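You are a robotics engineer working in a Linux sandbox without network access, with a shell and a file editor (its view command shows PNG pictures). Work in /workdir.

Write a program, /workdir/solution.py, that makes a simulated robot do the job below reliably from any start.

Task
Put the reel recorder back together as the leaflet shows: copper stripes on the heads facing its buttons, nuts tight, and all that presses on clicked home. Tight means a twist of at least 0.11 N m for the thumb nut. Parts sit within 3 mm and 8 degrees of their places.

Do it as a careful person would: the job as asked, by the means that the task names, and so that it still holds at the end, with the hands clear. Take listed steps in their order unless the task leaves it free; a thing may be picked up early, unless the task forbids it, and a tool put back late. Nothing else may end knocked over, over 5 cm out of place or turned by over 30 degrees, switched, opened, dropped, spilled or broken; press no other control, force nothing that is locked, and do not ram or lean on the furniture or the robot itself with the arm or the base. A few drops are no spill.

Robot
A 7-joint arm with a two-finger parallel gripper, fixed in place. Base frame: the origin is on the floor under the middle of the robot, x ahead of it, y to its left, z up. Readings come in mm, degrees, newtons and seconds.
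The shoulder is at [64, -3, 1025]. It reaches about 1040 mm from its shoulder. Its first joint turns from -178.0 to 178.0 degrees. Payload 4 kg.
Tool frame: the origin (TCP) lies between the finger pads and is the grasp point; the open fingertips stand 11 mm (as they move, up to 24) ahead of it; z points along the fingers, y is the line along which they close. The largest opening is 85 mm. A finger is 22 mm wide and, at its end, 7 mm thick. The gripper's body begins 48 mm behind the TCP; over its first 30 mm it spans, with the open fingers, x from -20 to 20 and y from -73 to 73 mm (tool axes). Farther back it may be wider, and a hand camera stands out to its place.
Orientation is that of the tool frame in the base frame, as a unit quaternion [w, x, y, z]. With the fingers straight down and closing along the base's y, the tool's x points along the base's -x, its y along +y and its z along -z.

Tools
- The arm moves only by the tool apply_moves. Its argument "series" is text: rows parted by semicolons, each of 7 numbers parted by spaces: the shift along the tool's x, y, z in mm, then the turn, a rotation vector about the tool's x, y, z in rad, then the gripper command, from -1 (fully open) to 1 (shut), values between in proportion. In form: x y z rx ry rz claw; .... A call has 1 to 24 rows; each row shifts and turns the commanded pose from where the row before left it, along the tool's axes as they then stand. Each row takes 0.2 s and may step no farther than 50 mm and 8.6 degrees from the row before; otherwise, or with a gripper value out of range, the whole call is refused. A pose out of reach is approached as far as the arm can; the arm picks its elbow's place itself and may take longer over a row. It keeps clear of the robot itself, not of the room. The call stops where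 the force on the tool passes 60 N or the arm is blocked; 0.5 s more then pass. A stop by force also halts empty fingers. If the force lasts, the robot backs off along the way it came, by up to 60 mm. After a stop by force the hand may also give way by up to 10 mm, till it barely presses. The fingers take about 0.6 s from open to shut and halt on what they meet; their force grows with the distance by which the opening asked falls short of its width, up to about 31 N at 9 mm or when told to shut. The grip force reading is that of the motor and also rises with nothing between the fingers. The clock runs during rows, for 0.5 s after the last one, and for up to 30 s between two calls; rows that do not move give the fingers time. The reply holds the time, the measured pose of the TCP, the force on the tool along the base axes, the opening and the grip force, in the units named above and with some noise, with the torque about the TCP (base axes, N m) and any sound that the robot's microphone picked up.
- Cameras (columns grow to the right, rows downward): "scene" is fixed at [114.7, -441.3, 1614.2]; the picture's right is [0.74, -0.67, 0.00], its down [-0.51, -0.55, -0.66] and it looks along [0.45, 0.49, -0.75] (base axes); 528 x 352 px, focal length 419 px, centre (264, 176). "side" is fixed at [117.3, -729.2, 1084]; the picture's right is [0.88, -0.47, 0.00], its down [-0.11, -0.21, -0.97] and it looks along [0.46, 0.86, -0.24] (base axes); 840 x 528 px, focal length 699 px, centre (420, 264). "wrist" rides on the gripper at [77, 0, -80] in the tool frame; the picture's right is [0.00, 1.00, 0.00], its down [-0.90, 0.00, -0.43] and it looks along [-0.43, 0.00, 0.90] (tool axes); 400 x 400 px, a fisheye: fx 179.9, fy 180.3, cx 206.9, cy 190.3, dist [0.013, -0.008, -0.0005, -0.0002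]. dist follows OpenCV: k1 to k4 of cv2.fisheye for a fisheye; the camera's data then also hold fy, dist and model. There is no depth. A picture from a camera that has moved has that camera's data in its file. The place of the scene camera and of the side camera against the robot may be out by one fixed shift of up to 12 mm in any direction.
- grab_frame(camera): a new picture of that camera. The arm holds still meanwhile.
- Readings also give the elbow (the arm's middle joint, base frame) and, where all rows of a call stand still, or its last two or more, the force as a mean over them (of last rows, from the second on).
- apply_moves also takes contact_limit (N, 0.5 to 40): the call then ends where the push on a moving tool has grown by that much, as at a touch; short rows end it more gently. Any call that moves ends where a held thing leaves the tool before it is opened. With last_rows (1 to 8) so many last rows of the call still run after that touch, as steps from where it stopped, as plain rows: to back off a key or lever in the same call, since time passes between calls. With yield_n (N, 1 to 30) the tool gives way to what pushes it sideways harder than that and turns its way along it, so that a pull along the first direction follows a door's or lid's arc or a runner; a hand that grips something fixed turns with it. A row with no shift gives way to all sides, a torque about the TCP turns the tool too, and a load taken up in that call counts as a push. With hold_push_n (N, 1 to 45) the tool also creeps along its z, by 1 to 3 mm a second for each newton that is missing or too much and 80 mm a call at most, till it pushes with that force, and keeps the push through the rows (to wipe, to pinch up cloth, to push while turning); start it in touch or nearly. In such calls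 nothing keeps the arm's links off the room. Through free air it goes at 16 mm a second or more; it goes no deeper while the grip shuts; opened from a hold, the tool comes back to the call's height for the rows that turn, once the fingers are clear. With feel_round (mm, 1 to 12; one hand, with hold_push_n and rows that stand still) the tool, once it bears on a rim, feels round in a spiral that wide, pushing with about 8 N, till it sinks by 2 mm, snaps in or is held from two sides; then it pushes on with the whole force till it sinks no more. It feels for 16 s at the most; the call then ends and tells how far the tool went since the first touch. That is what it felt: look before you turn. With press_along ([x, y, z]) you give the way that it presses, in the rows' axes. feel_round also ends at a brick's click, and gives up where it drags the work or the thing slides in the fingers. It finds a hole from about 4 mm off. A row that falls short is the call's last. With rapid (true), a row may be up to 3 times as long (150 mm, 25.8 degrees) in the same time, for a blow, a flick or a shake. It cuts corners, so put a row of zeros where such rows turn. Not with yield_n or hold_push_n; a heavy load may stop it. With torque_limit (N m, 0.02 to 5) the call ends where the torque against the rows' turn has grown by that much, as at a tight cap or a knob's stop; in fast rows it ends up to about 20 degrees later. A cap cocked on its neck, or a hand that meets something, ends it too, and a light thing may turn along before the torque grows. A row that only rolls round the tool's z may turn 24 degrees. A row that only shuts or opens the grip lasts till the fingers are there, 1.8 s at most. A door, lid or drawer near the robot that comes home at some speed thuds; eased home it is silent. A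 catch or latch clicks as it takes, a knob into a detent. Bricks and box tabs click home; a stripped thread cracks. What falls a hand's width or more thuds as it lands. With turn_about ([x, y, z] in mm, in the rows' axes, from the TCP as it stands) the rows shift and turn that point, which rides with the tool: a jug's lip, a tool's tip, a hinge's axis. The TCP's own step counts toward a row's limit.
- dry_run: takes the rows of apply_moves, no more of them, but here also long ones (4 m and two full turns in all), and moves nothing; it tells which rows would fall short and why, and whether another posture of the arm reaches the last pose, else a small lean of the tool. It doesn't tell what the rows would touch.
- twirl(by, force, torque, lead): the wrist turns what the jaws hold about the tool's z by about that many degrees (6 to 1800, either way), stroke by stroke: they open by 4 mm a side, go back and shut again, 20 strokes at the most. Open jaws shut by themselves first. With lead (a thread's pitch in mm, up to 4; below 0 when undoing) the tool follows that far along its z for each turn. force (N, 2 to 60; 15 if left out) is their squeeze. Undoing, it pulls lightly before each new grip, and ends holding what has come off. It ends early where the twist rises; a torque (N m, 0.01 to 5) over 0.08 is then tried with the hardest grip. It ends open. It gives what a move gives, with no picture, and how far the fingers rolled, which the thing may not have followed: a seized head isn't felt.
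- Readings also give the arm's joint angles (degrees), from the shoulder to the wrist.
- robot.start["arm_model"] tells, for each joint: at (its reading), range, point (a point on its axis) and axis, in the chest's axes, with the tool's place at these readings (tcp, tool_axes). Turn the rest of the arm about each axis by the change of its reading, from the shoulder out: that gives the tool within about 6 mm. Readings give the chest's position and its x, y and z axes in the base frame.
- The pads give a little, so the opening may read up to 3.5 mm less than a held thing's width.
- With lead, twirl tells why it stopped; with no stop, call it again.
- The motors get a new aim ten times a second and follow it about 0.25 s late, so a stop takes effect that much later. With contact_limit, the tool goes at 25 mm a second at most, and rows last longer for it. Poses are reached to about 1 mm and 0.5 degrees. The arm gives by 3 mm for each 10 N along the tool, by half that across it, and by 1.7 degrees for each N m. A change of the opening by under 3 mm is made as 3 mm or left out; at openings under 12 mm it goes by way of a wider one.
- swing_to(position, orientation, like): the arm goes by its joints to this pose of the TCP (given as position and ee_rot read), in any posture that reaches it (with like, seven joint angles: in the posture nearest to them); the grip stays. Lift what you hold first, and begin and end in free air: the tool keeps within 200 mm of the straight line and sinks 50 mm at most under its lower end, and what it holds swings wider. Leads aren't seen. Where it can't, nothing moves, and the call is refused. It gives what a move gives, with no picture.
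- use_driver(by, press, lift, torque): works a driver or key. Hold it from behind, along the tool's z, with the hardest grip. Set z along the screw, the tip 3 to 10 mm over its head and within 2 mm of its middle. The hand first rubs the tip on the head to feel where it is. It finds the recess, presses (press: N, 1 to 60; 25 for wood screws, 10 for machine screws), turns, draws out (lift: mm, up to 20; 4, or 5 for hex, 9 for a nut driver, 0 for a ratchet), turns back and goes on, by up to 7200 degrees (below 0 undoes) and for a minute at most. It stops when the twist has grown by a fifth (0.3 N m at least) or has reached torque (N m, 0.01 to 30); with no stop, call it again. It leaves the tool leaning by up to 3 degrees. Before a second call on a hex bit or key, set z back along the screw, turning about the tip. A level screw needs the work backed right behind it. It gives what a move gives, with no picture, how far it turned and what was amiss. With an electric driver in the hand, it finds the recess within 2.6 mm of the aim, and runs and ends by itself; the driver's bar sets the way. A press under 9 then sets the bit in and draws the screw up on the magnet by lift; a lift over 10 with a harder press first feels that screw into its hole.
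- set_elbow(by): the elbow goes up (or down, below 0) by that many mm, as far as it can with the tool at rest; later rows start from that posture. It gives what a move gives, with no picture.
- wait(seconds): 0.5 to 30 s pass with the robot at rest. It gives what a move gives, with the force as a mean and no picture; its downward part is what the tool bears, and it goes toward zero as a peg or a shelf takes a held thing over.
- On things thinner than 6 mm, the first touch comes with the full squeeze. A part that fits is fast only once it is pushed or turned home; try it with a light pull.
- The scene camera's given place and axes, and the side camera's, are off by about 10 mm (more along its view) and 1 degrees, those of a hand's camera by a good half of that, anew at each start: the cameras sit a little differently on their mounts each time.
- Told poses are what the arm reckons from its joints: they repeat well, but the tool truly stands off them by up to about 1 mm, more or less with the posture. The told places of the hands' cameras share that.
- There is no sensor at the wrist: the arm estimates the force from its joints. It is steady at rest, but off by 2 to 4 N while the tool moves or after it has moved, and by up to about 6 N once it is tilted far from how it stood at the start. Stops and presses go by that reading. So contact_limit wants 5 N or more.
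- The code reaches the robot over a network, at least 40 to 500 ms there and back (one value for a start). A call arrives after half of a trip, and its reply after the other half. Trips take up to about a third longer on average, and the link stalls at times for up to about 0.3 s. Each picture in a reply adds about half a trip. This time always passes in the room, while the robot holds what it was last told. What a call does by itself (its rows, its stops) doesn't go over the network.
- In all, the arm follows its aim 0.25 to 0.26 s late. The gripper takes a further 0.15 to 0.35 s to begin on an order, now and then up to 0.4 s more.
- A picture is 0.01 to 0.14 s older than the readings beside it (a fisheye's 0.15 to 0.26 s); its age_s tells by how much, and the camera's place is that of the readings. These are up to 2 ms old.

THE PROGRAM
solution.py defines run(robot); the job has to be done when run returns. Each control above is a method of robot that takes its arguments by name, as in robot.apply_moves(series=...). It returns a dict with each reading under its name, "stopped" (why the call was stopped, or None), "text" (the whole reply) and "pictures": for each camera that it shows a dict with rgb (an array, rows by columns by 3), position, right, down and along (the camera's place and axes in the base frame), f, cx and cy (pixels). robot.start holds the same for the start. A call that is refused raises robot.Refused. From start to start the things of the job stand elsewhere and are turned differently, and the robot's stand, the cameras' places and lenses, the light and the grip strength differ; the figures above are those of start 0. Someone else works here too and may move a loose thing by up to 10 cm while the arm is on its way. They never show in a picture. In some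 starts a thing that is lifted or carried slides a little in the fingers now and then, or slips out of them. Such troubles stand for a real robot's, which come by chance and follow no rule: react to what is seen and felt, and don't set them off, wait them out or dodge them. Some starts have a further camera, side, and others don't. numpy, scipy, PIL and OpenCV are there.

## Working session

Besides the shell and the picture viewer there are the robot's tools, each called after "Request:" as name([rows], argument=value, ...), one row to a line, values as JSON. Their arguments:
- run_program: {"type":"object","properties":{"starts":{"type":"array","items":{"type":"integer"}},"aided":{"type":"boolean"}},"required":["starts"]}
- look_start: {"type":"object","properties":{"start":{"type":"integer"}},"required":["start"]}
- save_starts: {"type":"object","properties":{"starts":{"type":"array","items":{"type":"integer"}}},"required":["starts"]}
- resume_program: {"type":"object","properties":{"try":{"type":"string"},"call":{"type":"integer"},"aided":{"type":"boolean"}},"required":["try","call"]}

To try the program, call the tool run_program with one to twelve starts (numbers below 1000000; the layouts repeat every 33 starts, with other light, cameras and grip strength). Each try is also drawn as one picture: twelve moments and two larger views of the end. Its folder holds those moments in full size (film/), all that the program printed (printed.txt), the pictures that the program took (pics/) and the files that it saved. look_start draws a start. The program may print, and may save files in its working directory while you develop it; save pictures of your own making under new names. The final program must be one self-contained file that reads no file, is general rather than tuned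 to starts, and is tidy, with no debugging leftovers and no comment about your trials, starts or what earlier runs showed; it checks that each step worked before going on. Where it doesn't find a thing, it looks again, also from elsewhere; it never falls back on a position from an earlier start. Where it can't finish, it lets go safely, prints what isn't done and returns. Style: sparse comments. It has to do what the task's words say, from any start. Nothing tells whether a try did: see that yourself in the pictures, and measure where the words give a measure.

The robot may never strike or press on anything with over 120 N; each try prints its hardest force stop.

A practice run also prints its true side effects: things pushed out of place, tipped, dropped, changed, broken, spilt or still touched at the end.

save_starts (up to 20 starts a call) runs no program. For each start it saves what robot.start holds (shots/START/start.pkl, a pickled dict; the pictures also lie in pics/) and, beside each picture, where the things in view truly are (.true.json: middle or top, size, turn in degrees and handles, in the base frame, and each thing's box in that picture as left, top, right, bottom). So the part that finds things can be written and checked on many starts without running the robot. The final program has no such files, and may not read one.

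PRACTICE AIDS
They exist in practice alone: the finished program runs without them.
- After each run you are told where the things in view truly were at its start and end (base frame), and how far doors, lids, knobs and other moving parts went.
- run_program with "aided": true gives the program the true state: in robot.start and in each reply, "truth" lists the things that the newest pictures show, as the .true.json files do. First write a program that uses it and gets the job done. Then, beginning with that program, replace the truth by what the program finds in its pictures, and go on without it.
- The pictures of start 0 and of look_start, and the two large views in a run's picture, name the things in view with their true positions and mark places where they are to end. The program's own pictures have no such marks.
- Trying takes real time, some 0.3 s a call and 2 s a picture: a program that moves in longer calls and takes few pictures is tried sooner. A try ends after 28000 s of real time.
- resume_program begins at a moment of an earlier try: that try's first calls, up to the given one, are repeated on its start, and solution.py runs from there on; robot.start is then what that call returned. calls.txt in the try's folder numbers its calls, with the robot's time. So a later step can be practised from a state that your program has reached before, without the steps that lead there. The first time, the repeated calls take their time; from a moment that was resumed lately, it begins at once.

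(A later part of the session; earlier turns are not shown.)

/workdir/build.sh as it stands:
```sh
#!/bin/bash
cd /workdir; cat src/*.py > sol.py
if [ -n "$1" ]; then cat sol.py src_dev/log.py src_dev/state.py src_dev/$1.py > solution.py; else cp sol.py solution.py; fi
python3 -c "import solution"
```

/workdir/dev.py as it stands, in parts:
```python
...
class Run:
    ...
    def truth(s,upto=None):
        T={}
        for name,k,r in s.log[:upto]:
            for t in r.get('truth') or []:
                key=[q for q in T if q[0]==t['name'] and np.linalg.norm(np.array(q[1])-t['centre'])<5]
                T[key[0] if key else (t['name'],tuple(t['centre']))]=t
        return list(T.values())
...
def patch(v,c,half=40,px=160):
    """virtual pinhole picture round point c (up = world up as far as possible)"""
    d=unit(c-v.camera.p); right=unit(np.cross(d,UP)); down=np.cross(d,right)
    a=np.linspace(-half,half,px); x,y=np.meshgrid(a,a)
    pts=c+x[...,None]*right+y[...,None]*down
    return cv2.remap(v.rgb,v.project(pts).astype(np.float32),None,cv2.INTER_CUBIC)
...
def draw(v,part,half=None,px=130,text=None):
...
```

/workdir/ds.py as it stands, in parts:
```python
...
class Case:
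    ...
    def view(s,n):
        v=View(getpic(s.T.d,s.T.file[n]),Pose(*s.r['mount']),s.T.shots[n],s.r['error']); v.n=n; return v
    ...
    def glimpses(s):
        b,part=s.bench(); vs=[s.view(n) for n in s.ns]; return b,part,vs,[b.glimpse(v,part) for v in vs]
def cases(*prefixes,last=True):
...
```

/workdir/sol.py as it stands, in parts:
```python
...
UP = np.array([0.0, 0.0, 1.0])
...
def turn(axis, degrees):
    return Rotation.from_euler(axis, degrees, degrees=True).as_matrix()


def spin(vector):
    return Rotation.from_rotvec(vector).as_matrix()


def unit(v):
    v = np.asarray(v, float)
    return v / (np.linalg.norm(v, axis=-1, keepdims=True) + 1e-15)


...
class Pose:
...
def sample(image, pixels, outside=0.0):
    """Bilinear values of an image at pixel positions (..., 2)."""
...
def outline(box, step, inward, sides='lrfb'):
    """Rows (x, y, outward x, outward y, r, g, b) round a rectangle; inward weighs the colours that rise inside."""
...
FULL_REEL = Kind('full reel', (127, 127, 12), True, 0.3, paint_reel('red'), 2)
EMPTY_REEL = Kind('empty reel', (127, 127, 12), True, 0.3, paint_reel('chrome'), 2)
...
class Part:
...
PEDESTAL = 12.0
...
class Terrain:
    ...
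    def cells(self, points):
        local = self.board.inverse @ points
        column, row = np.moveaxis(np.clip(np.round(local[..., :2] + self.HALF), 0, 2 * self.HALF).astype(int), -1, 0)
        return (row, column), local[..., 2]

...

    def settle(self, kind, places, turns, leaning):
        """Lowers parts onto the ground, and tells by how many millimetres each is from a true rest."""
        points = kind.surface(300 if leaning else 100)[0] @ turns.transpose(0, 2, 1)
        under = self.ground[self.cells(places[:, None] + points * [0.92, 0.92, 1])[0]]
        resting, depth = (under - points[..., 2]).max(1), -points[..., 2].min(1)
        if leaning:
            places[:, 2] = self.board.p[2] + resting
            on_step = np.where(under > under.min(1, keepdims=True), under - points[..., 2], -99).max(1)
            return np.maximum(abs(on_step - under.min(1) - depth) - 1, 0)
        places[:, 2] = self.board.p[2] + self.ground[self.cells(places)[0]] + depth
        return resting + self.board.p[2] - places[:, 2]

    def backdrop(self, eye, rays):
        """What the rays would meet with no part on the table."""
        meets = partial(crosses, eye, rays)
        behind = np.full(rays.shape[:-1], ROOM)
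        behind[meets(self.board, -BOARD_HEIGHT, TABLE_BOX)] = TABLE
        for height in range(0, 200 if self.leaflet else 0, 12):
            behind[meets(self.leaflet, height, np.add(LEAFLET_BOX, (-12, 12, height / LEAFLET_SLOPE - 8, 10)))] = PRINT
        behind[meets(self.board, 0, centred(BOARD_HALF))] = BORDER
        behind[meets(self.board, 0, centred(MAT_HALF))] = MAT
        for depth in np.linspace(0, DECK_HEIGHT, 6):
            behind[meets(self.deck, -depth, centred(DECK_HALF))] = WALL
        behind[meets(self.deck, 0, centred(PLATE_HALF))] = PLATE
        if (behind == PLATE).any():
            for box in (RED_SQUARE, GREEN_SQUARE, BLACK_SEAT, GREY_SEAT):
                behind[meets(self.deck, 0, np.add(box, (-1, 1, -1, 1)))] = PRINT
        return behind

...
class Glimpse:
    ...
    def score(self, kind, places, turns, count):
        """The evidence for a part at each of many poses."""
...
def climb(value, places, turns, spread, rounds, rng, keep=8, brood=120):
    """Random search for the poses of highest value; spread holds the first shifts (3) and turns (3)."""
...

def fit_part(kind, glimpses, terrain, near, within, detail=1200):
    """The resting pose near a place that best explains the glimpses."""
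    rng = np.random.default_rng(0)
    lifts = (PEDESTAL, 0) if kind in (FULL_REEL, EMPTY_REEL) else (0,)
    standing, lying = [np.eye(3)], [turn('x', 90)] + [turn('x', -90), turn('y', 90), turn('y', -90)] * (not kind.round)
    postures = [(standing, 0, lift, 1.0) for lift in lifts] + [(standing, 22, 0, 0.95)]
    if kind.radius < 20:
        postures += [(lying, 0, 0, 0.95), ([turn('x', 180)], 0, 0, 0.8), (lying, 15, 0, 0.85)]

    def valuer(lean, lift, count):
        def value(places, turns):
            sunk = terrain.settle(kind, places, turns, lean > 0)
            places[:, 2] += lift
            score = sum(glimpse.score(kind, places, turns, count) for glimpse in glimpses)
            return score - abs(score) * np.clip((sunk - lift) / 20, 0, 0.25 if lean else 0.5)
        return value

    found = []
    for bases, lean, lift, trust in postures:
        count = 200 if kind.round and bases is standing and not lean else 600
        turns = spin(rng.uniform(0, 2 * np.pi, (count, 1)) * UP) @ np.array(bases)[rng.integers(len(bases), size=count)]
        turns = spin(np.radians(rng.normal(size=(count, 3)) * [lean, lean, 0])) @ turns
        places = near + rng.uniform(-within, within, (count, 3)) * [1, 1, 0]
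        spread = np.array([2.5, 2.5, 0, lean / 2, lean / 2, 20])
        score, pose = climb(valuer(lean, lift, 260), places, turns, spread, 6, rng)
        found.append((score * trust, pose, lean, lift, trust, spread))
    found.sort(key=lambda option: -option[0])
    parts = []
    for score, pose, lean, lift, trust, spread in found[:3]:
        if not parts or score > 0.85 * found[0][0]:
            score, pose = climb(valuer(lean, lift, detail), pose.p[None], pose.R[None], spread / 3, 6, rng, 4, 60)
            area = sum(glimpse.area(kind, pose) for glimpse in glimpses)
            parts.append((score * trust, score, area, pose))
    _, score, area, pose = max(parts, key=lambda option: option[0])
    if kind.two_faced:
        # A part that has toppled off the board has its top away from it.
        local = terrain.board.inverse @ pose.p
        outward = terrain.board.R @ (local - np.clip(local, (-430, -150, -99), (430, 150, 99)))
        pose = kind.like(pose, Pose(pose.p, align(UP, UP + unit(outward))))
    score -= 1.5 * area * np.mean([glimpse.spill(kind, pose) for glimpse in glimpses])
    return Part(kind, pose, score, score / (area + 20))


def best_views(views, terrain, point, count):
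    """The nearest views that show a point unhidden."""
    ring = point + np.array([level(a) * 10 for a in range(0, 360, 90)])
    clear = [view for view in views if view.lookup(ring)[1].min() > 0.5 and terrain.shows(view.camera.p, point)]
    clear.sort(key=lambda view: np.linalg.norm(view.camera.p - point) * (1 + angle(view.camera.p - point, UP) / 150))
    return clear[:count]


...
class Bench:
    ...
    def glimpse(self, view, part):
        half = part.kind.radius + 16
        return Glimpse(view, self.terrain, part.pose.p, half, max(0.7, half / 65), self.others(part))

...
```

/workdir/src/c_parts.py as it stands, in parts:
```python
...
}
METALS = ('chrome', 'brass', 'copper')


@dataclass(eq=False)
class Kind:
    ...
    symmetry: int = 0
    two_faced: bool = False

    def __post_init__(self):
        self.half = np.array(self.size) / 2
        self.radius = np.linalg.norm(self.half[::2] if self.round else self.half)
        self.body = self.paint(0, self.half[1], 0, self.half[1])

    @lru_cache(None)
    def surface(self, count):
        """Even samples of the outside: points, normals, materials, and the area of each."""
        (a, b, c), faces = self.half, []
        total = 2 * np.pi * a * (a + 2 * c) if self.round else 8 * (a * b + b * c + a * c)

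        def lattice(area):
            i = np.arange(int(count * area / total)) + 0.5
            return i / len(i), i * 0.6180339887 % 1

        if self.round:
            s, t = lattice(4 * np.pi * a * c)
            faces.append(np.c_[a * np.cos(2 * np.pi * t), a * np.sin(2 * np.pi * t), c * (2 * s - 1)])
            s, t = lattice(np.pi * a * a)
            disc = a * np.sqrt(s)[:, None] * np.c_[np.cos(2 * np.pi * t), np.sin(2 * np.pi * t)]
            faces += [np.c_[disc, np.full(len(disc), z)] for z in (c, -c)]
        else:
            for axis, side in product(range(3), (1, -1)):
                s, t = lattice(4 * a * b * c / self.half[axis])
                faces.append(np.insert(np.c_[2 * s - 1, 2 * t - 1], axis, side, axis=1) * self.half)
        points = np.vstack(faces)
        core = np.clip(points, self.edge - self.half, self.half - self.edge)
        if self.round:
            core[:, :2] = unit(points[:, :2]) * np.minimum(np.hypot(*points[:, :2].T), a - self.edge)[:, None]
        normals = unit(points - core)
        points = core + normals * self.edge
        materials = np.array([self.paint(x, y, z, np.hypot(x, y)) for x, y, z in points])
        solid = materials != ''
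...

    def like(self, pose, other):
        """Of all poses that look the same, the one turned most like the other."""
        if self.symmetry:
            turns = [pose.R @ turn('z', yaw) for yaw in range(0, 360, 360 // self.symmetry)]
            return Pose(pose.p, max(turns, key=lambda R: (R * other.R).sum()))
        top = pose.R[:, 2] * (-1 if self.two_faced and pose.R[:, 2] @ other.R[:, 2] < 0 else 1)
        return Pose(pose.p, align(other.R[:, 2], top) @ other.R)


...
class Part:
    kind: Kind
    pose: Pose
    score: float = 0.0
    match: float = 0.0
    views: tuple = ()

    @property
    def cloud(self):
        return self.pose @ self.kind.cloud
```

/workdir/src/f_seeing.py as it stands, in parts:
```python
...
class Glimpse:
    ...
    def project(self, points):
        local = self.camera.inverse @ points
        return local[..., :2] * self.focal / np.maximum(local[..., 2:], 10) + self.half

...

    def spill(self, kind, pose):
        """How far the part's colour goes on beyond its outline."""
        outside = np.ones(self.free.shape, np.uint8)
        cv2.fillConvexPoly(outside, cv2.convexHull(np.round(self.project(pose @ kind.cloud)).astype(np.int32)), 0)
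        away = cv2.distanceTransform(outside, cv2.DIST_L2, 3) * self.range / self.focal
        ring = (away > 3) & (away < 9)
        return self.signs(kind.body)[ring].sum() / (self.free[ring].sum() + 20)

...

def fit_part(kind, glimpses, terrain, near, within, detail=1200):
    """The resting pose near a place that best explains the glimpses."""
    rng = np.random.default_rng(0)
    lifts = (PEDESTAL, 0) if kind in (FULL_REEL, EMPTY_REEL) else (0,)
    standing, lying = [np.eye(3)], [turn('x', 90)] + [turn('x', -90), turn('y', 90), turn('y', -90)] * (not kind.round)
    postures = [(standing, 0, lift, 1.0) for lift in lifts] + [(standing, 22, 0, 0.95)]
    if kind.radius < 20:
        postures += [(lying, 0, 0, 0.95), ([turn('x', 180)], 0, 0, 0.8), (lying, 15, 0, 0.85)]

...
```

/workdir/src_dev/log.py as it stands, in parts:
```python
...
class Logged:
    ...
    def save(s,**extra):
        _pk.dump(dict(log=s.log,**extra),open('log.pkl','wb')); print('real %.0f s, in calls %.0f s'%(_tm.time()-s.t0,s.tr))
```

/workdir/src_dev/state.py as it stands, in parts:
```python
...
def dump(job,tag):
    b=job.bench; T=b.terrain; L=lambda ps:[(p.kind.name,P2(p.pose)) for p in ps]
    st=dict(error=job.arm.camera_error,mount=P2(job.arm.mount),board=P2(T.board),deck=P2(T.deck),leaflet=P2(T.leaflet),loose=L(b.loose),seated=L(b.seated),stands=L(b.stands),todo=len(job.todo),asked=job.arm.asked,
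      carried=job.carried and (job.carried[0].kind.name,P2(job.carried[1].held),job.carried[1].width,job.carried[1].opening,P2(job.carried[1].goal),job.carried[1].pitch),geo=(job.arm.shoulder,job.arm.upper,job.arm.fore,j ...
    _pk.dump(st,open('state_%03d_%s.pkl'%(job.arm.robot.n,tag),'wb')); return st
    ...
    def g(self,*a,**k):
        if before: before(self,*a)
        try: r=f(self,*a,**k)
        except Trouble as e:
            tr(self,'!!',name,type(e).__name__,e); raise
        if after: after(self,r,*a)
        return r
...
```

View /workdir/v/s.png

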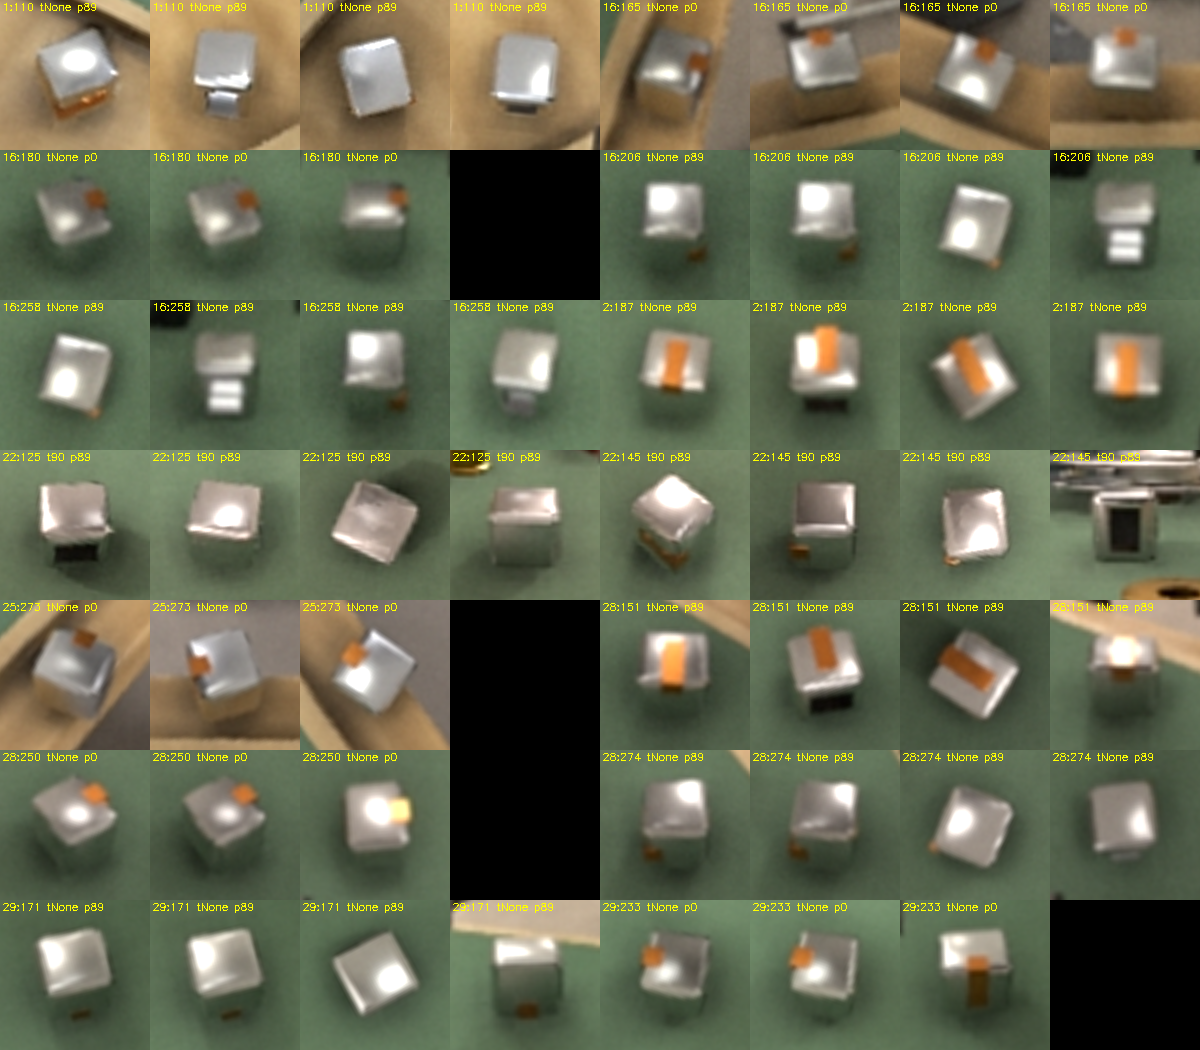

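```bash
cd /workdir && cat > t16.py <<'E'
from ds import *
C=cases('020')
sel=[]
for k in sys.argv[1].split(','):
    sel+=[c for c in C if c.kind.name==k and (c.prior.tilt>3 or c.truth and c.truth['tilt']>3)][:int(sys.argv[2])]
print(len(sel))
ims=[]
for c in sel[:16]:
    row=[]
    for n in c.ns[:4]:
        im=u8(patch(c.view(n),c.prior.p,c.kind.radius+5,130)*1.2).copy(); cv2.putText(im,'%s t%s p%d'%(c.id[4:],c.truth and c.truth['tilt'],c.prior.tilt),(2,10),0,.35,(255,255,0)); row.append(im)
    ims+=row+[np.zeros_like(im)]*(4-len(row))
save(ims,'v/s.png',8)
E
python3 t16.py "erase head,knob,reel keeper,red cap,green cap,head cover" 3; grep -h "dropped head\|dropped red\|dropped green" -A4 runs/020*/trace.txt | cut -c1-110 | grep -v "^--" | grep "refit 1" | head -30
```

```text
15
228   refit 1 red cap p[ 459.6 -325.8  756.1] tilt 0 yaw 79 m 1.86
253   refit 1 green cap p[ 271.2 -284.   760.6] tilt 90 yaw -120 m 1.99
184   refit 1 red cap p[ 420.  -339.7  756.1] tilt 0 yaw -117 m 1.81
198   refit 1 green cap p[ 462.6 -230.7  756.1] tilt 0 yaw 0 m 1.99
304   refit 1 red cap p[ 533.8 -230.   756.1] tilt 0 yaw -93 m 2.08
161   refit 1 red cap p[ 338.5 -388.2  756.2] tilt 0 yaw -17 m 2.05
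164   refit 1 head cover p[230.8 146.2 762.2] tilt 0 yaw -147 m 2.32
```

View /workdir/v/s.png

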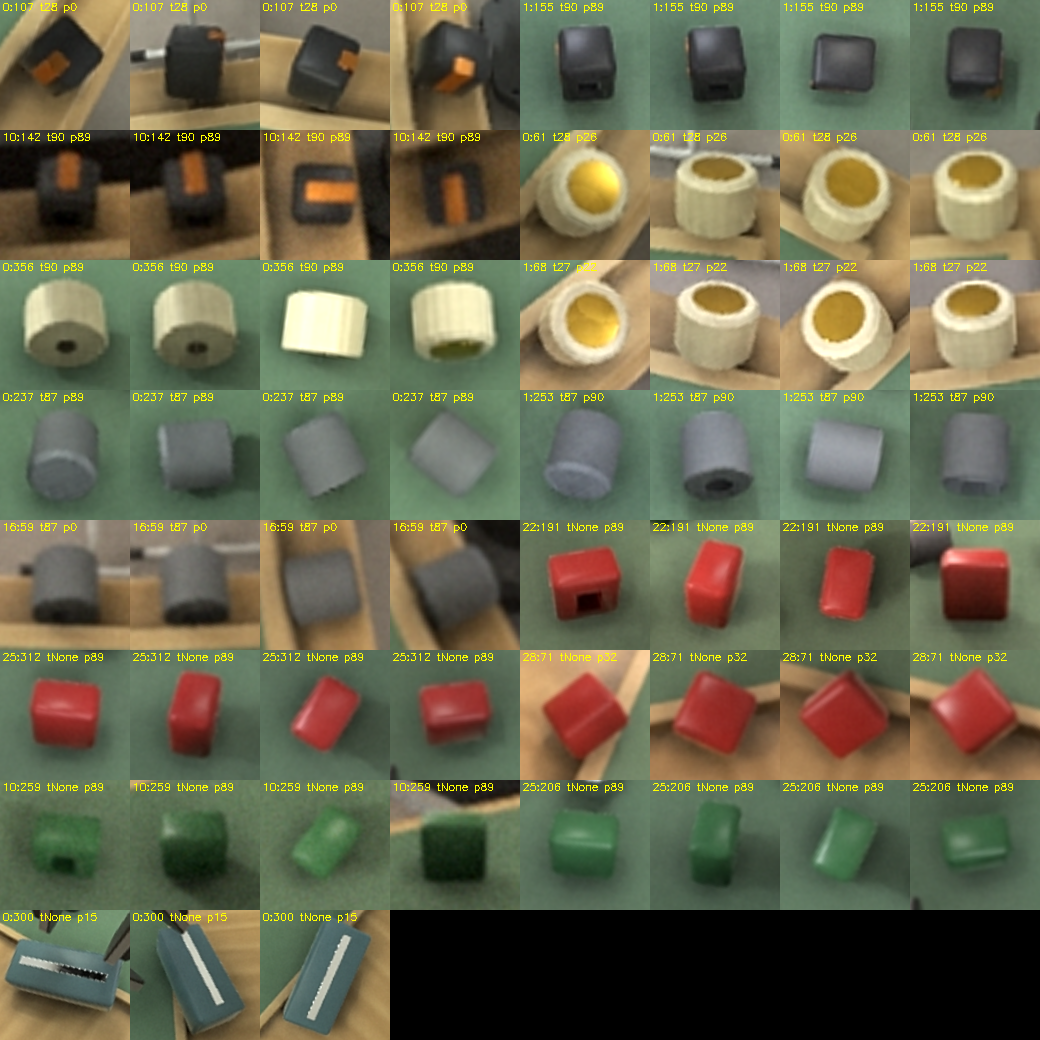

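```bash
cd /workdir && python3 - <<'E'
s=open('src/c_parts.py').read()
s=s.replace("""METALS = ('chrome', 'brass', 'copper')
""","""METALS = ('chrome', 'brass', 'copper')
# How a mark stands out from the face that bears it; the product with a difference in colour is 1 at the threshold.
MARKS = {'copper': (3.2, -3.2, 0), 'brass': (3.2, -3.2, 0), 'hole': (0, 0, -6), 'stripe': (10, 0, 0)}
""")
s=s.replace("""    def like(self, pose, other):""","""    @lru_cache(None)
    def marked_faces(self):
        \"\"\"For each flat face that bears a mark: its normal, the mark's points and contrast, and the other points.\"\"\"
        points, normals, materials, _ = self.surface(int(self.radius ** 2 * 8))
        faces = []
        for normal in np.vstack([np.eye(3), -np.eye(3)]):
            face = normals @ normal > 0.9
            mark, plain = face & (materials != self.body), face & (materials == self.body)
            if mark.sum() > 12:
                faces.append((normal, points[mark], MARKS[materials[mark][0]], points[plain]))
        return faces

    @property
    def twins(self):
        \"\"\"The turns that change the marks' places but hardly the outline.\"\"\"
        if self.symmetry == 1:
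            return Rotation.create_group('O').as_matrix()
        return np.array([np.eye(3), turn('x', 180)])

    def like(self, pose, other):""")
s=s.replace("""    match: float = 0.0
    views""","""    match: float = 0.0
    lead: float = np.inf
    views""")
open('src/c_parts.py','w').write(s)
s=open('src/f_seeing.py').read()
s=s.replace("""    def spill(self, kind, pose):""","""    def marks(self, kind, pose):
        \"\"\"The pixels that show a part's marks where a pose has them, less those that do not.\"\"\"
        total = 0.0
        for normal, mark, contrast, plain in kind.marked_faces():
            facing = pose.R @ normal @ unit(self.camera.p - pose.p)
            if facing > 0.25:
                on_mark, on_plain = self.project(pose @ mark), self.project(pose @ plain)
                ground = np.median(sample(self.colour, on_plain), 0)
                shown = np.clip((sample(self.colour, on_mark) - ground) @ contrast - 1, -1, 1)
                total += facing * shown @ sample(self.free, on_mark)
        return total * kind.surface(int(kind.radius ** 2 * 8))[3] * self.weight

    def spill(self, kind, pose):""")
s=s.replace("""def fit_part(kind""","""def orient(kind, pose, glimpses, terrain):
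    \"\"\"Of the poses with one outline, the one that the marks speak for: its evidence, its lead over the next, the pose.\"\"\"
    # A part that has toppled off the board has its top away from it.
    local = terrain.board.inverse @ pose.p
    likely = UP + 0.5 * unit(terrain.board.R @ (local - np.clip(local, (-430, -150, -99), (430, 150, 99))))
    options = []
    for twin in pose.R @ kind.twins:
        shifts = [] if kind.two_faced else [(0, 0, 0), *(1.2 * np.eye(3)), *(-1.2 * np.eye(3))]
        shown = [sum(glimpse.marks(kind, Pose(pose.p + shift, twin)) for glimpse in glimpses) for shift in shifts]
        options.append((max(shown, default=0) + 3 * twin[:, 2] @ likely, twin))
    (shown, twin), (next_best, _) = sorted(options, key=lambda option: -option[0])[:2]
    return shown, np.inf if kind.two_faced else shown - next_best, Pose(pose.p, twin)


def fit_part(kind""")
open('src/f_seeing.py','w').write(s)
E
./build.sh x5; cat > t17.py <<'E'
from ds import *
C=[c for c in cases('020') if c.kind.radius<50 and not c.kind.two_faced]
out=[]
for c in C:
    b,part,vs,G=c.glimpses(); t0=time.time()
    f=fit_part(c.kind,G,b.terrain,c.prior.p,5); t1=time.time()
    sh,lead,P=orient(c.kind,f.pose,G,b.terrain)
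    out.append((c.id,c.kind.name,len(vs),c.truth and c.truth['tilt'],round(f.pose.tilt),round(P.tilt),round(sh),round(lead),(f.pose.R*P.R).sum()>2.9,t1-t0,time.time()-t1))
pickle.dump(out,open('t17.pkl','wb'))
print(np.mean([o[-2:] for o in out],0))
for o in out:
    if o[7]<15 or not o[8] or (o[3] is not None and abs(o[3]-o[5])>12): print(*o[:9])
E
python3 t17.py
```

```text
[0.12 0.01]
020/0:107 erase head 4 28 0 0 95 66 True
020/0:282 thumb nut 4 85 90 90 51 51 False
020/0:293 thumb nut 1 180 0 180 40 37 False
020/1:53 red cap 1 None 61 61 3 5 True
020/1:110 play head 4 None 0 90 25 14 False
020/1:155 erase head 4 90 90 90 7 7 False
020/10:228 red cap 1 None 0 180 74 71 False
020/10:281 erase head 2 0 180 90 0 0 False
020/16:59 reel keeper 4 87 0 0 3 244 True
020/16:251 erase head 2 0 90 0 47 47 False
020/2:85 thumb nut 4 90 90 90 53 55 False
020/2:97 thumb nut 1 180 0 180 41 38 False
020/22:97 reel keeper 3 90 0 0 3 223 True
020/22:125 play head 4 90 90 90 0 3 False
020/22:151 reel keeper 5 90 0 0 3 356 True
020/25:243 thumb nut 1 180 0 180 42 39 False
020/28:165 head cover 1 None 51 51 2 4 True
020/28:274 play head 4 None 90 90 39 39 False
020/29:263 play head 4 None 90 90 0 0 False
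020/29:282 play head 4 None 90 90 0 0 False
020/8:101 thumb nut 4 85 90 90 58 60 False
020/8:114 thumb nut 1 180 0 180 32 29 False
020/8:161 red cap 1 None 0 180 90 87 False
```

```bash
cd /workdir && cat > t18.py <<'E'
from ds import *
ids=sys.argv[1].split(','); C={c.id:c for c in cases(*{i.split('/')[0] for i in ids},last=False)}
ims=[]
for i in ids:
    c=C[i]; b,part,vs,G=c.glimpses()
    f=fit_part(c.kind,G,b.terrain,c.prior.p,5)
    if len(sys.argv)>2: f.pose=orient(c.kind,f.pose,G,b.terrain)[2]
    print(i,c.kind.name,f.pose.p,round(f.pose.tilt),'m %.2f'%f.match,'lead',round(min(f.lead,999)),c.truth and (c.truth['centre'],c.truth['tilt']))
    row=[draw(v,f,c.kind.radius+8,140,i[4:]+' %d'%f.pose.tilt) for v in vs[-4:]]
    ims+=row+[np.zeros_like(row[0])]*(4-len(row))
save(ims,'v/s.png',8)
E
python3 t18.py 020/0:107,020/16:59,020/22:97,020/22:151,020/1:53,020/28:165,020/10:281,020/16:251,020/22:125,020/29:263,020/29:282,020/1:155 o
```

```text
020/0:107 erase head [345.04 398.77 749.75] 0 m 1.15 lead 999 ([346.0, 399.0, 754.0], 28)
020/16:59 reel keeper [297.63 383.95 750.03] 0 m 2.02 lead 999 ([298.0, 384.0, 750.0], 87)
020/22:97 reel keeper [ 362.95 -431.09  750.11] 0 m 2.38 lead 999 ([363.0, -432.0, 750.0], 90)
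020/22:151 reel keeper [ 362.91 -431.17  750.11] 0 m 2.17 lead 999 ([363.0, -432.0, 750.0], 90)
020/1:53 red cap [275.89  86.12 762.94] 61 m -3.37 lead 999 None
020/28:165 head cover [370.7  287.09 787.17] 51 m -3.13 lead 999 None
020/10:281 erase head [420.2  409.42 759.1 ] 90 m -0.76 lead 999 ([421.0, 408.0, 759.0], 0)
020/16:251 erase head [426.08 369.21 759.03] 0 m 1.40 lead 999 ([426.0, 369.0, 759.0], 0)
020/22:125 play head [ 508.69 -319.85  758.11] 90 m 1.58 lead 999 ([509.0, -320.0, 758.0], 90)
020/29:263 play head [372.18 368.91 759.03] 90 m 1.48 lead 999 None
020/29:282 play head [380.97 369.22 759.03] 90 m 1.86 lead 999 None
020/1:155 erase head [ 569.92 -230.76  758.84] 90 m 1.98 lead 999 ([570.0, -230.0, 759.0], 90)
```

View /workdir/v/s.png

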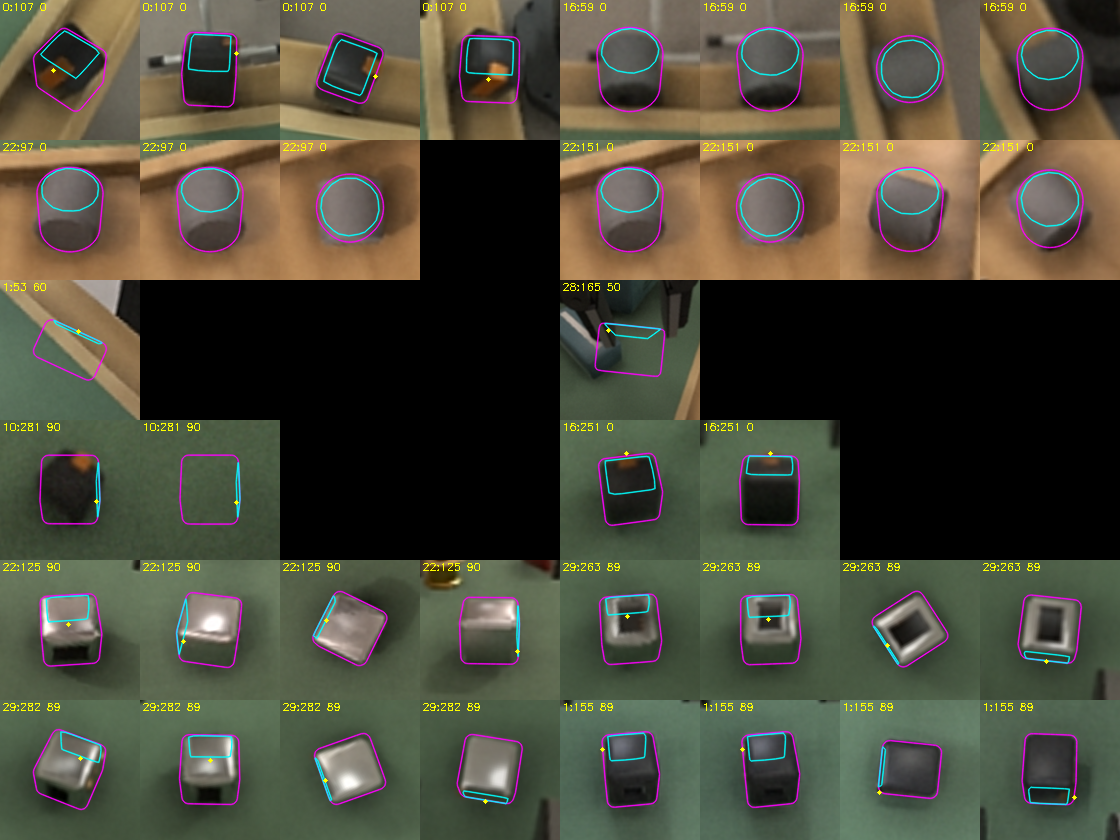

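```bash
cd /workdir && cat > t19.py <<'E'
from ds import *
ids=sys.argv[1].split(','); C={c.id:c for c in cases(*{i.split('/')[0] for i in ids},last=False)}
ims=[]
for i in ids:
    c=C[i]; b,part,vs,G=c.glimpses(); kind=c.kind; T=b.terrain; rng=np.random.default_rng(1)
    for name,base,lean in (('stand',np.eye(3),0),('lie',turn('x',90),0),('lean',np.eye(3),22))[:3 if not kind.round else 2]:
        def value(places,turns):
            sunk=T.settle(kind,places,turns,lean>0); value.sunk=sunk
            return sum(g.score(kind,places,turns,1200) for g in G)*(1-np.clip(sunk/20,0,.25 if lean else .5))
        n=1500; turns=spin(rng.uniform(0,6.3,(n,1))*UP)@base; turns=spin(np.radians(rng.normal(size=(n,3))*[lean,lean,0]))@turns
        sc,P=climb(value,c.prior.p+rng.uniform(-4,4,(n,3))*[1,1,0],turns,np.array([2,2,0,lean/2,lean/2,20]),12,rng)
        value(P.p[None].copy(),P.R[None])
        print(i,name,'%.0f'%sc,P.p,round(P.tilt),'sunk',value.sunk,[round(float(g.score(kind,P.p[None],P.R[None],1200)[0])) for g in G],'spill',np.round([g.spill(kind,P) for g in G],2),'marks %.0f'%orient(kind,P,G,T)[0])
        row=[draw(v,Part(kind,P),c.kind.radius+8,140,i[4:]+name) for v in vs[-4:]]
        ims+=row+[np.zeros_like(row[0])]*(4-len(row))
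save(ims,'v/s.png',8)
E
python3 t19.py 020/16:59,020/22:97,020/22:151,020/0:107
```

```text
020/16:59 stand 5437 [297.64 383.98 750.03] 0 sunk [0.] [1493, 1526, 1378, 1040] spill [0.02 0.01 0.   0.  ] marks 3
020/16:59 lie 5608 [297.49 384.03 750.02] 90 sunk [0.] [1421, 1445, 1499, 1244] spill [0.02 0.01 0.   0.  ] marks 87
020/22:97 stand 5743 [ 362.94 -431.08  750.11] 0 sunk [0.] [2009, 2020, 1714] spill [0. 0. 0.] marks 3
020/22:97 lie 5897 [ 363.04 -430.75  750.1 ] 90 sunk [0.] [2058, 2066, 1773] spill [0. 0. 0.] marks 1
020/22:151 stand 8285 [ 362.92 -431.08  750.11] 0 sunk [0.] [2026, 2023, 1718, 1402, 1116] spill [0. 0. 0. 0. 0.] marks 3
020/22:151 lie 8628 [ 363.  -431.   750.1] 90 sunk [0.] [2058, 2050, 1810, 1549, 1161] spill [0. 0. 0. 0. 0.] marks 1
020/0:107 stand 3812 [345.11 398.71 749.75] 0 sunk [0.] [622, 1157, 1302, 731] spill [0.   0.02 0.   0.27] marks 93
020/0:107 lie 3380 [345.79 397.62 748.75] 90 sunk [0.] [571, 1088, 1062, 659] spill [0.   0.04 0.   0.26] marks 69
020/0:107 lean 3399 [346.5  398.75 752.05] 22 sunk [101.3] [897, 1162, 1512, 961] spill [0.   0.03 0.   0.27] marks 210
```

View /workdir/v/s.png

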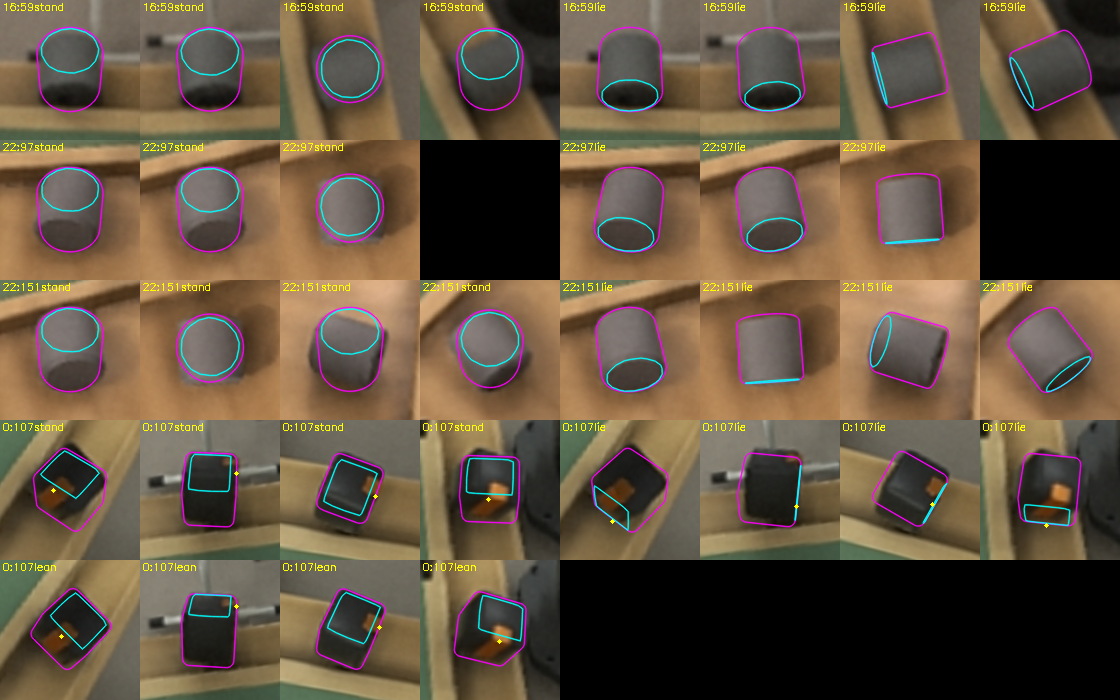

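```bash
cd /workdir && python3 - <<'E'
s=open('src/d_terrain.py').read()
a=s.index("    def settle("); b=s.index("    def backdrop(")
s=s[:a]+'''    def settle(self, kind, places, turns, leaning):
        """Lowers parts onto the ground, and tells by how many millimetres each is from a true rest."""
        points = kind.surface(300 if leaning else 100)[0] @ turns.transpose(0, 2, 1)

        def under(scale):
            return self.ground[self.cells(places[:, None] + points * [scale, scale, 1])[0]]

        resting, depth = (under(0.9) - points[..., 2]).max(1), -points[..., 2].min(1)
        if leaning:
            places[:, 2] = self.board.p[2] + resting
            ground = under(1.2)
            on_step = np.where(ground > ground.min(1, keepdims=True), ground - points[..., 2], -99).max(1)
            return np.maximum(np.maximum(resting - ground.min(1) - depth, resting - on_step) - 1, 0)
        places[:, 2] = self.board.p[2] + self.ground[self.cells(places)[0]] + depth
        return resting + self.board.p[2] - places[:, 2]

'''+s[b:]
open('src/d_terrain.py','w').write(s)

s=open('src/c_parts.py').read()
s=s.replace("""    @property
    def twins(self):""","""    @lru_cache(None)
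    def creases(self):
        \"\"\"Points on the edges between faces, and their normals.\"\"\"
        points, normals, _, _ = self.surface(3000)
        slant = abs(normals[:, 2]) if self.round else abs(normals).max(1)
        on_edge = (slant > 0.4) & (slant < 0.92)
        return points[on_edge], normals[on_edge]

    @property
    def twins(self):""")
open('src/c_parts.py','w').write(s)

s=open('src/f_seeing.py').read()
s=s.replace("""    def spill(self, kind, pose):""","""    def crispness(self, kind, pose):
        \"\"\"The share of a part's edges that the picture shows as edges.\"\"\"
        points, normals = kind.creases()
        pixels = self.project(pose @ points)
        seen = sample(self.free, pixels) * (normals @ pose.R.T @ unit(self.camera.p - pose.p) > -0.1)
        slopes = np.gradient(cv2.GaussianBlur(self.colour, (0, 0), 0.7), axis=(0, 1))
        steepness = np.square(slopes).sum((0, 3)) * (self.focal / self.view.focal[0] / 0.06) ** 2
        return np.tanh(sample(np.float32(steepness), pixels)) @ seen / (seen.sum() + 1)

    def spill(self, kind, pose):""")
a=s.index("def fit_part("); b=s.index("def best_views(")
s=s[:a]+'''def fit_part(kind, glimpses, terrain, near, within, detail=1200):
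    """The resting pose near a place that best explains the glimpses."""
    rng = np.random.default_rng(0)
    lifts = (PEDESTAL, 0) if kind in (FULL_REEL, EMPTY_REEL) else (0,)
    standing, lying = [np.eye(3)], [turn('x', 90)] + [turn('x', -90), turn('y', 90), turn('y', -90)] * (not kind.round)
    postures = [(standing, 0, lift, 1.0) for lift in lifts] + [(standing, 22, 0, 0.95)]
    if kind.radius < 20 or not kind.round:
        postures += [(lying, 0, 0, 0.97), ([turn('x', 180)], 0, 0, 0.95), (lying, 15, 0, 0.87)]

    def valuer(lean, lift, count):
        def value(places, turns):
            sunk = terrain.settle(kind, places, turns, lean > 0)
            places[:, 2] += lift
            score = sum(glimpse.score(kind, places, turns, count) for glimpse in glimpses)
            return score - abs(score) * np.clip((sunk - lift) / 20, 0, 0.18 if lean else 0.5)
        return value

    def polish(pose, lean, lift):
        spread = np.array([0.8, 0.8, 0, lean / 6, lean / 6, 7])
        return climb(valuer(lean, lift, detail), pose.p[None], pose.R[None], spread, 6, rng, 4, 60)

    found = []
    for bases, lean, lift, trust in postures:
        count = 200 if kind.round and bases is not lying and not lean else 600
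        turns = spin(rng.uniform(0, 2 * np.pi, (count, 1)) * UP) @ np.array(bases)[rng.integers(len(bases), size=count)]
        turns = spin(np.radians(rng.normal(size=(count, 3)) * [lean, lean, 0])) @ turns
        places = near + rng.uniform(-within, within, (count, 3)) * [1, 1, 0]
        score, pose = climb(valuer(lean, lift, 260), places, turns, np.array([2.5, 2.5, 0, lean / 2, lean / 2, 20]), 6, rng)
        found.append((score * trust, pose, lean, lift, trust))
    found.sort(key=lambda option: -option[0])
    options = []
    for rough, pose, lean, lift, trust in found[:4]:
        if not options or rough > 0.82 * found[0][0]:
            score, pose = polish(pose, lean, lift)
            shown, lead, twin = orient(kind, pose, glimpses, terrain)
            if (twin.R * pose.R).sum() < 2.9:
                score, pose = polish(twin, lean, lift)
            crisp = np.mean([glimpse.crispness(kind, pose) for glimpse in glimpses])
            options.append((score * (trust + 0.4 * crisp) + 3 * shown, score, lead, pose))
            DEBUG.append((lean, round(pose.tilt), round(score), trust, round(crisp, 2), round(shown), round(options[-1][0])))
    _, score, lead, pose = max(options, key=lambda option: option[0])
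    area = sum(glimpse.area(kind, pose) for glimpse in glimpses)
    score -= 1.5 * area * np.mean([glimpse.spill(kind, pose) for glimpse in glimpses])
    return Part(kind, pose, score, score / (area + 20), lead)


DEBUG = []


'''+s[b:]
open('src/f_seeing.py','w').write(s)
E
./build.sh x5; cat > t17.py <<'E'
from ds import *
import sol
C=[c for c in cases(*sys.argv[1].split(','),last=len(sys.argv)<3)]
out=[];ts=[]
for c in C:
    b,part,vs,G=c.glimpses(); t0=time.time(); sol.DEBUG.clear()
    f=fit_part(c.kind,G,b.terrain,c.prior.p,5); ts.append(time.time()-t0)
    tt=c.truth and c.truth['tilt']; ft=f.pose.tilt
    if c.kind.two_faced and tt is not None and tt>90: tt=180-tt
    D=sorted(sol.DEBUG,key=lambda d:-d[-1]); rival=[d for d in D[1:] if abs(d[1]-D[0][1])>12]
    bad=tt is not None and abs(tt-ft)>12
    if f.match>.3 and (bad or rival and rival[0][-1]>.95*D[0][-1]): print('BAD' if bad else '   ',c.id,c.kind.name,len(vs),'true',tt,'lead',round(min(f.lead,999)),[tuple(float(x) for x in d) for d in [D[0]]+rival[:1]])
    if c.truth and not bad: out.append(np.r_[f.pose.p-c.truth['centre'],ft-tt])
print(len(C),'time',np.mean(ts),'sd',np.std(out,0))
E
python3 t17.py 020 | sed 's/\.0\b//g'
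```

```text
    020/22:97 reel keeper 3 true 90 lead 94 [(0, 90, 5896, 0.97, 0.8999999761581421, 1, 7842), (0, 0, 5743, 1, 0.800000011920929, 3, 7593)]
181 time 0.1911283948803475 sd [0.56 0.56 0.43 1.81]
```

```bash
cd /workdir && sed -i 's/\[tuple(float(x) for x in d) for d in/[tuple(round(float(x),2) for x in d) for d in/' t17.py && python3 t17.py 020 all | sed 's/\.0\b//g' | cut -c1-150
```

```text
    020/0:229 reel keeper 1 true 87 lead 58 [(0, 90, 1790, 0.97, 0.91, 0, 2390), (0, 0, 1717, 1, 0.82, 3, 2291)]
BAD 020/0:275 thumb nut 1 true 85 lead 6 [(0, 0, 310, 1, 0.84, 3, 423)]
    020/0:278 thumb nut 2 true 85 lead 4 [(0, 90, 1035, 0.97, 0.72, 0, 1302), (0, 0, 942, 1, 0.79, 3, 1250)]
BAD 020/1:113 thumb nut 1 true 85 lead 51 [(0, 0, 1067, 1, 0.69, 3, 1372)]
    020/1:119 thumb nut 3 true 85 lead 34 [(0, 90, 1982, 0.97, 0.88, 32, 2716), (22, 108, 1969, 0.95, 0.83, 32, 2618)]
BAD 020/16:51 reel keeper 1 true 87 lead 68 [(22, 17, 1441, 0.95, 0.89, 2, 1889), (0, 0, 1483, 1, 0.56, 3, 1824)]
BAD 020/16:53 reel keeper 2 true 87 lead 132 [(22, 11, 2931, 0.95, 0.81, 3, 3745), (0, 90, 2803, 0.97, 0.63, 31, 3519)]
    020/16:158 play head 1 true None lead 28 [(0, 0, 1183, 1, 0.94, 29, 1715), (22, 15, 1189, 0.95, 0.9, 31, 1650)]
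BAD 020/2:79 thumb nut 1 true 90 lead 43 [(0, 0, 679, 1, 0.8, 3, 905), (0, 90, 604, 0.97, 0.69, -1, 749)]
BAD 020/2:81 thumb nut 2 true 90 lead 71 [(0, 0, 1042, 1, 0.73, 3, 1354), (0, 90, 1004, 0.97, 0.78, 22, 1353)]
    020/22:93 reel keeper 1 true 90 lead 58 [(0, 90, 2078, 0.97, 0.83, 1, 2708), (0, 0, 2025, 1, 0.79, 3, 2673)]
    020/22:95 reel keeper 2 true 90 lead 103 [(0, 90, 4148, 0.97, 0.86, 1, 5447), (0, 0, 4043, 1, 0.78, 3, 5309)]
    020/22:97 reel keeper 3 true 90 lead 94 [(0, 90, 5896, 0.97, 0.9, 1, 7842), (0, 0, 5743, 1, 0.8, 3, 7593)]
    020/22:184 red cap 1 true None lead 78 [(0, 90, 2119, 0.97, 0.98, 78, 3119), (0, 0, 2126, 1, 0.98, 3, 2971)]
    020/25:198 green cap 1 true None lead 108 [(0, 0, 2046, 1, 0.84, 3, 2746), (0, 90, 1957, 0.97, 0.94, 0, 2632)]
    020/25:304 red cap 1 true None lead 105 [(0, 0, 2196, 1, 0.93, 3, 3026), (0, 90, 2132, 0.97, 0.98, 0, 2900)]
    020/28:227 reel keeper 1 true 87 lead 24 [(0, 90, 2040, 0.97, 0.94, 24, 2814), (0, 0, 2048, 1, 0.78, 3, 2699)]
BAD 020/8:95 thumb nut 1 true 85 lead 35 [(22, 21, 705, 0.95, 0.9, 3, 934), (0, 0, 696, 1, 0.55, 3, 858)]
BAD 020/8:97 thumb nut 2 true 85 lead 60 [(22, 20, 1273, 0.95, 0.88, 3, 1667), (0, 0, 1246, 1, 0.64, 3, 1575)]
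445 time 0.20752012167084083 sd [0.62 0.58 0.5  2.21]
```

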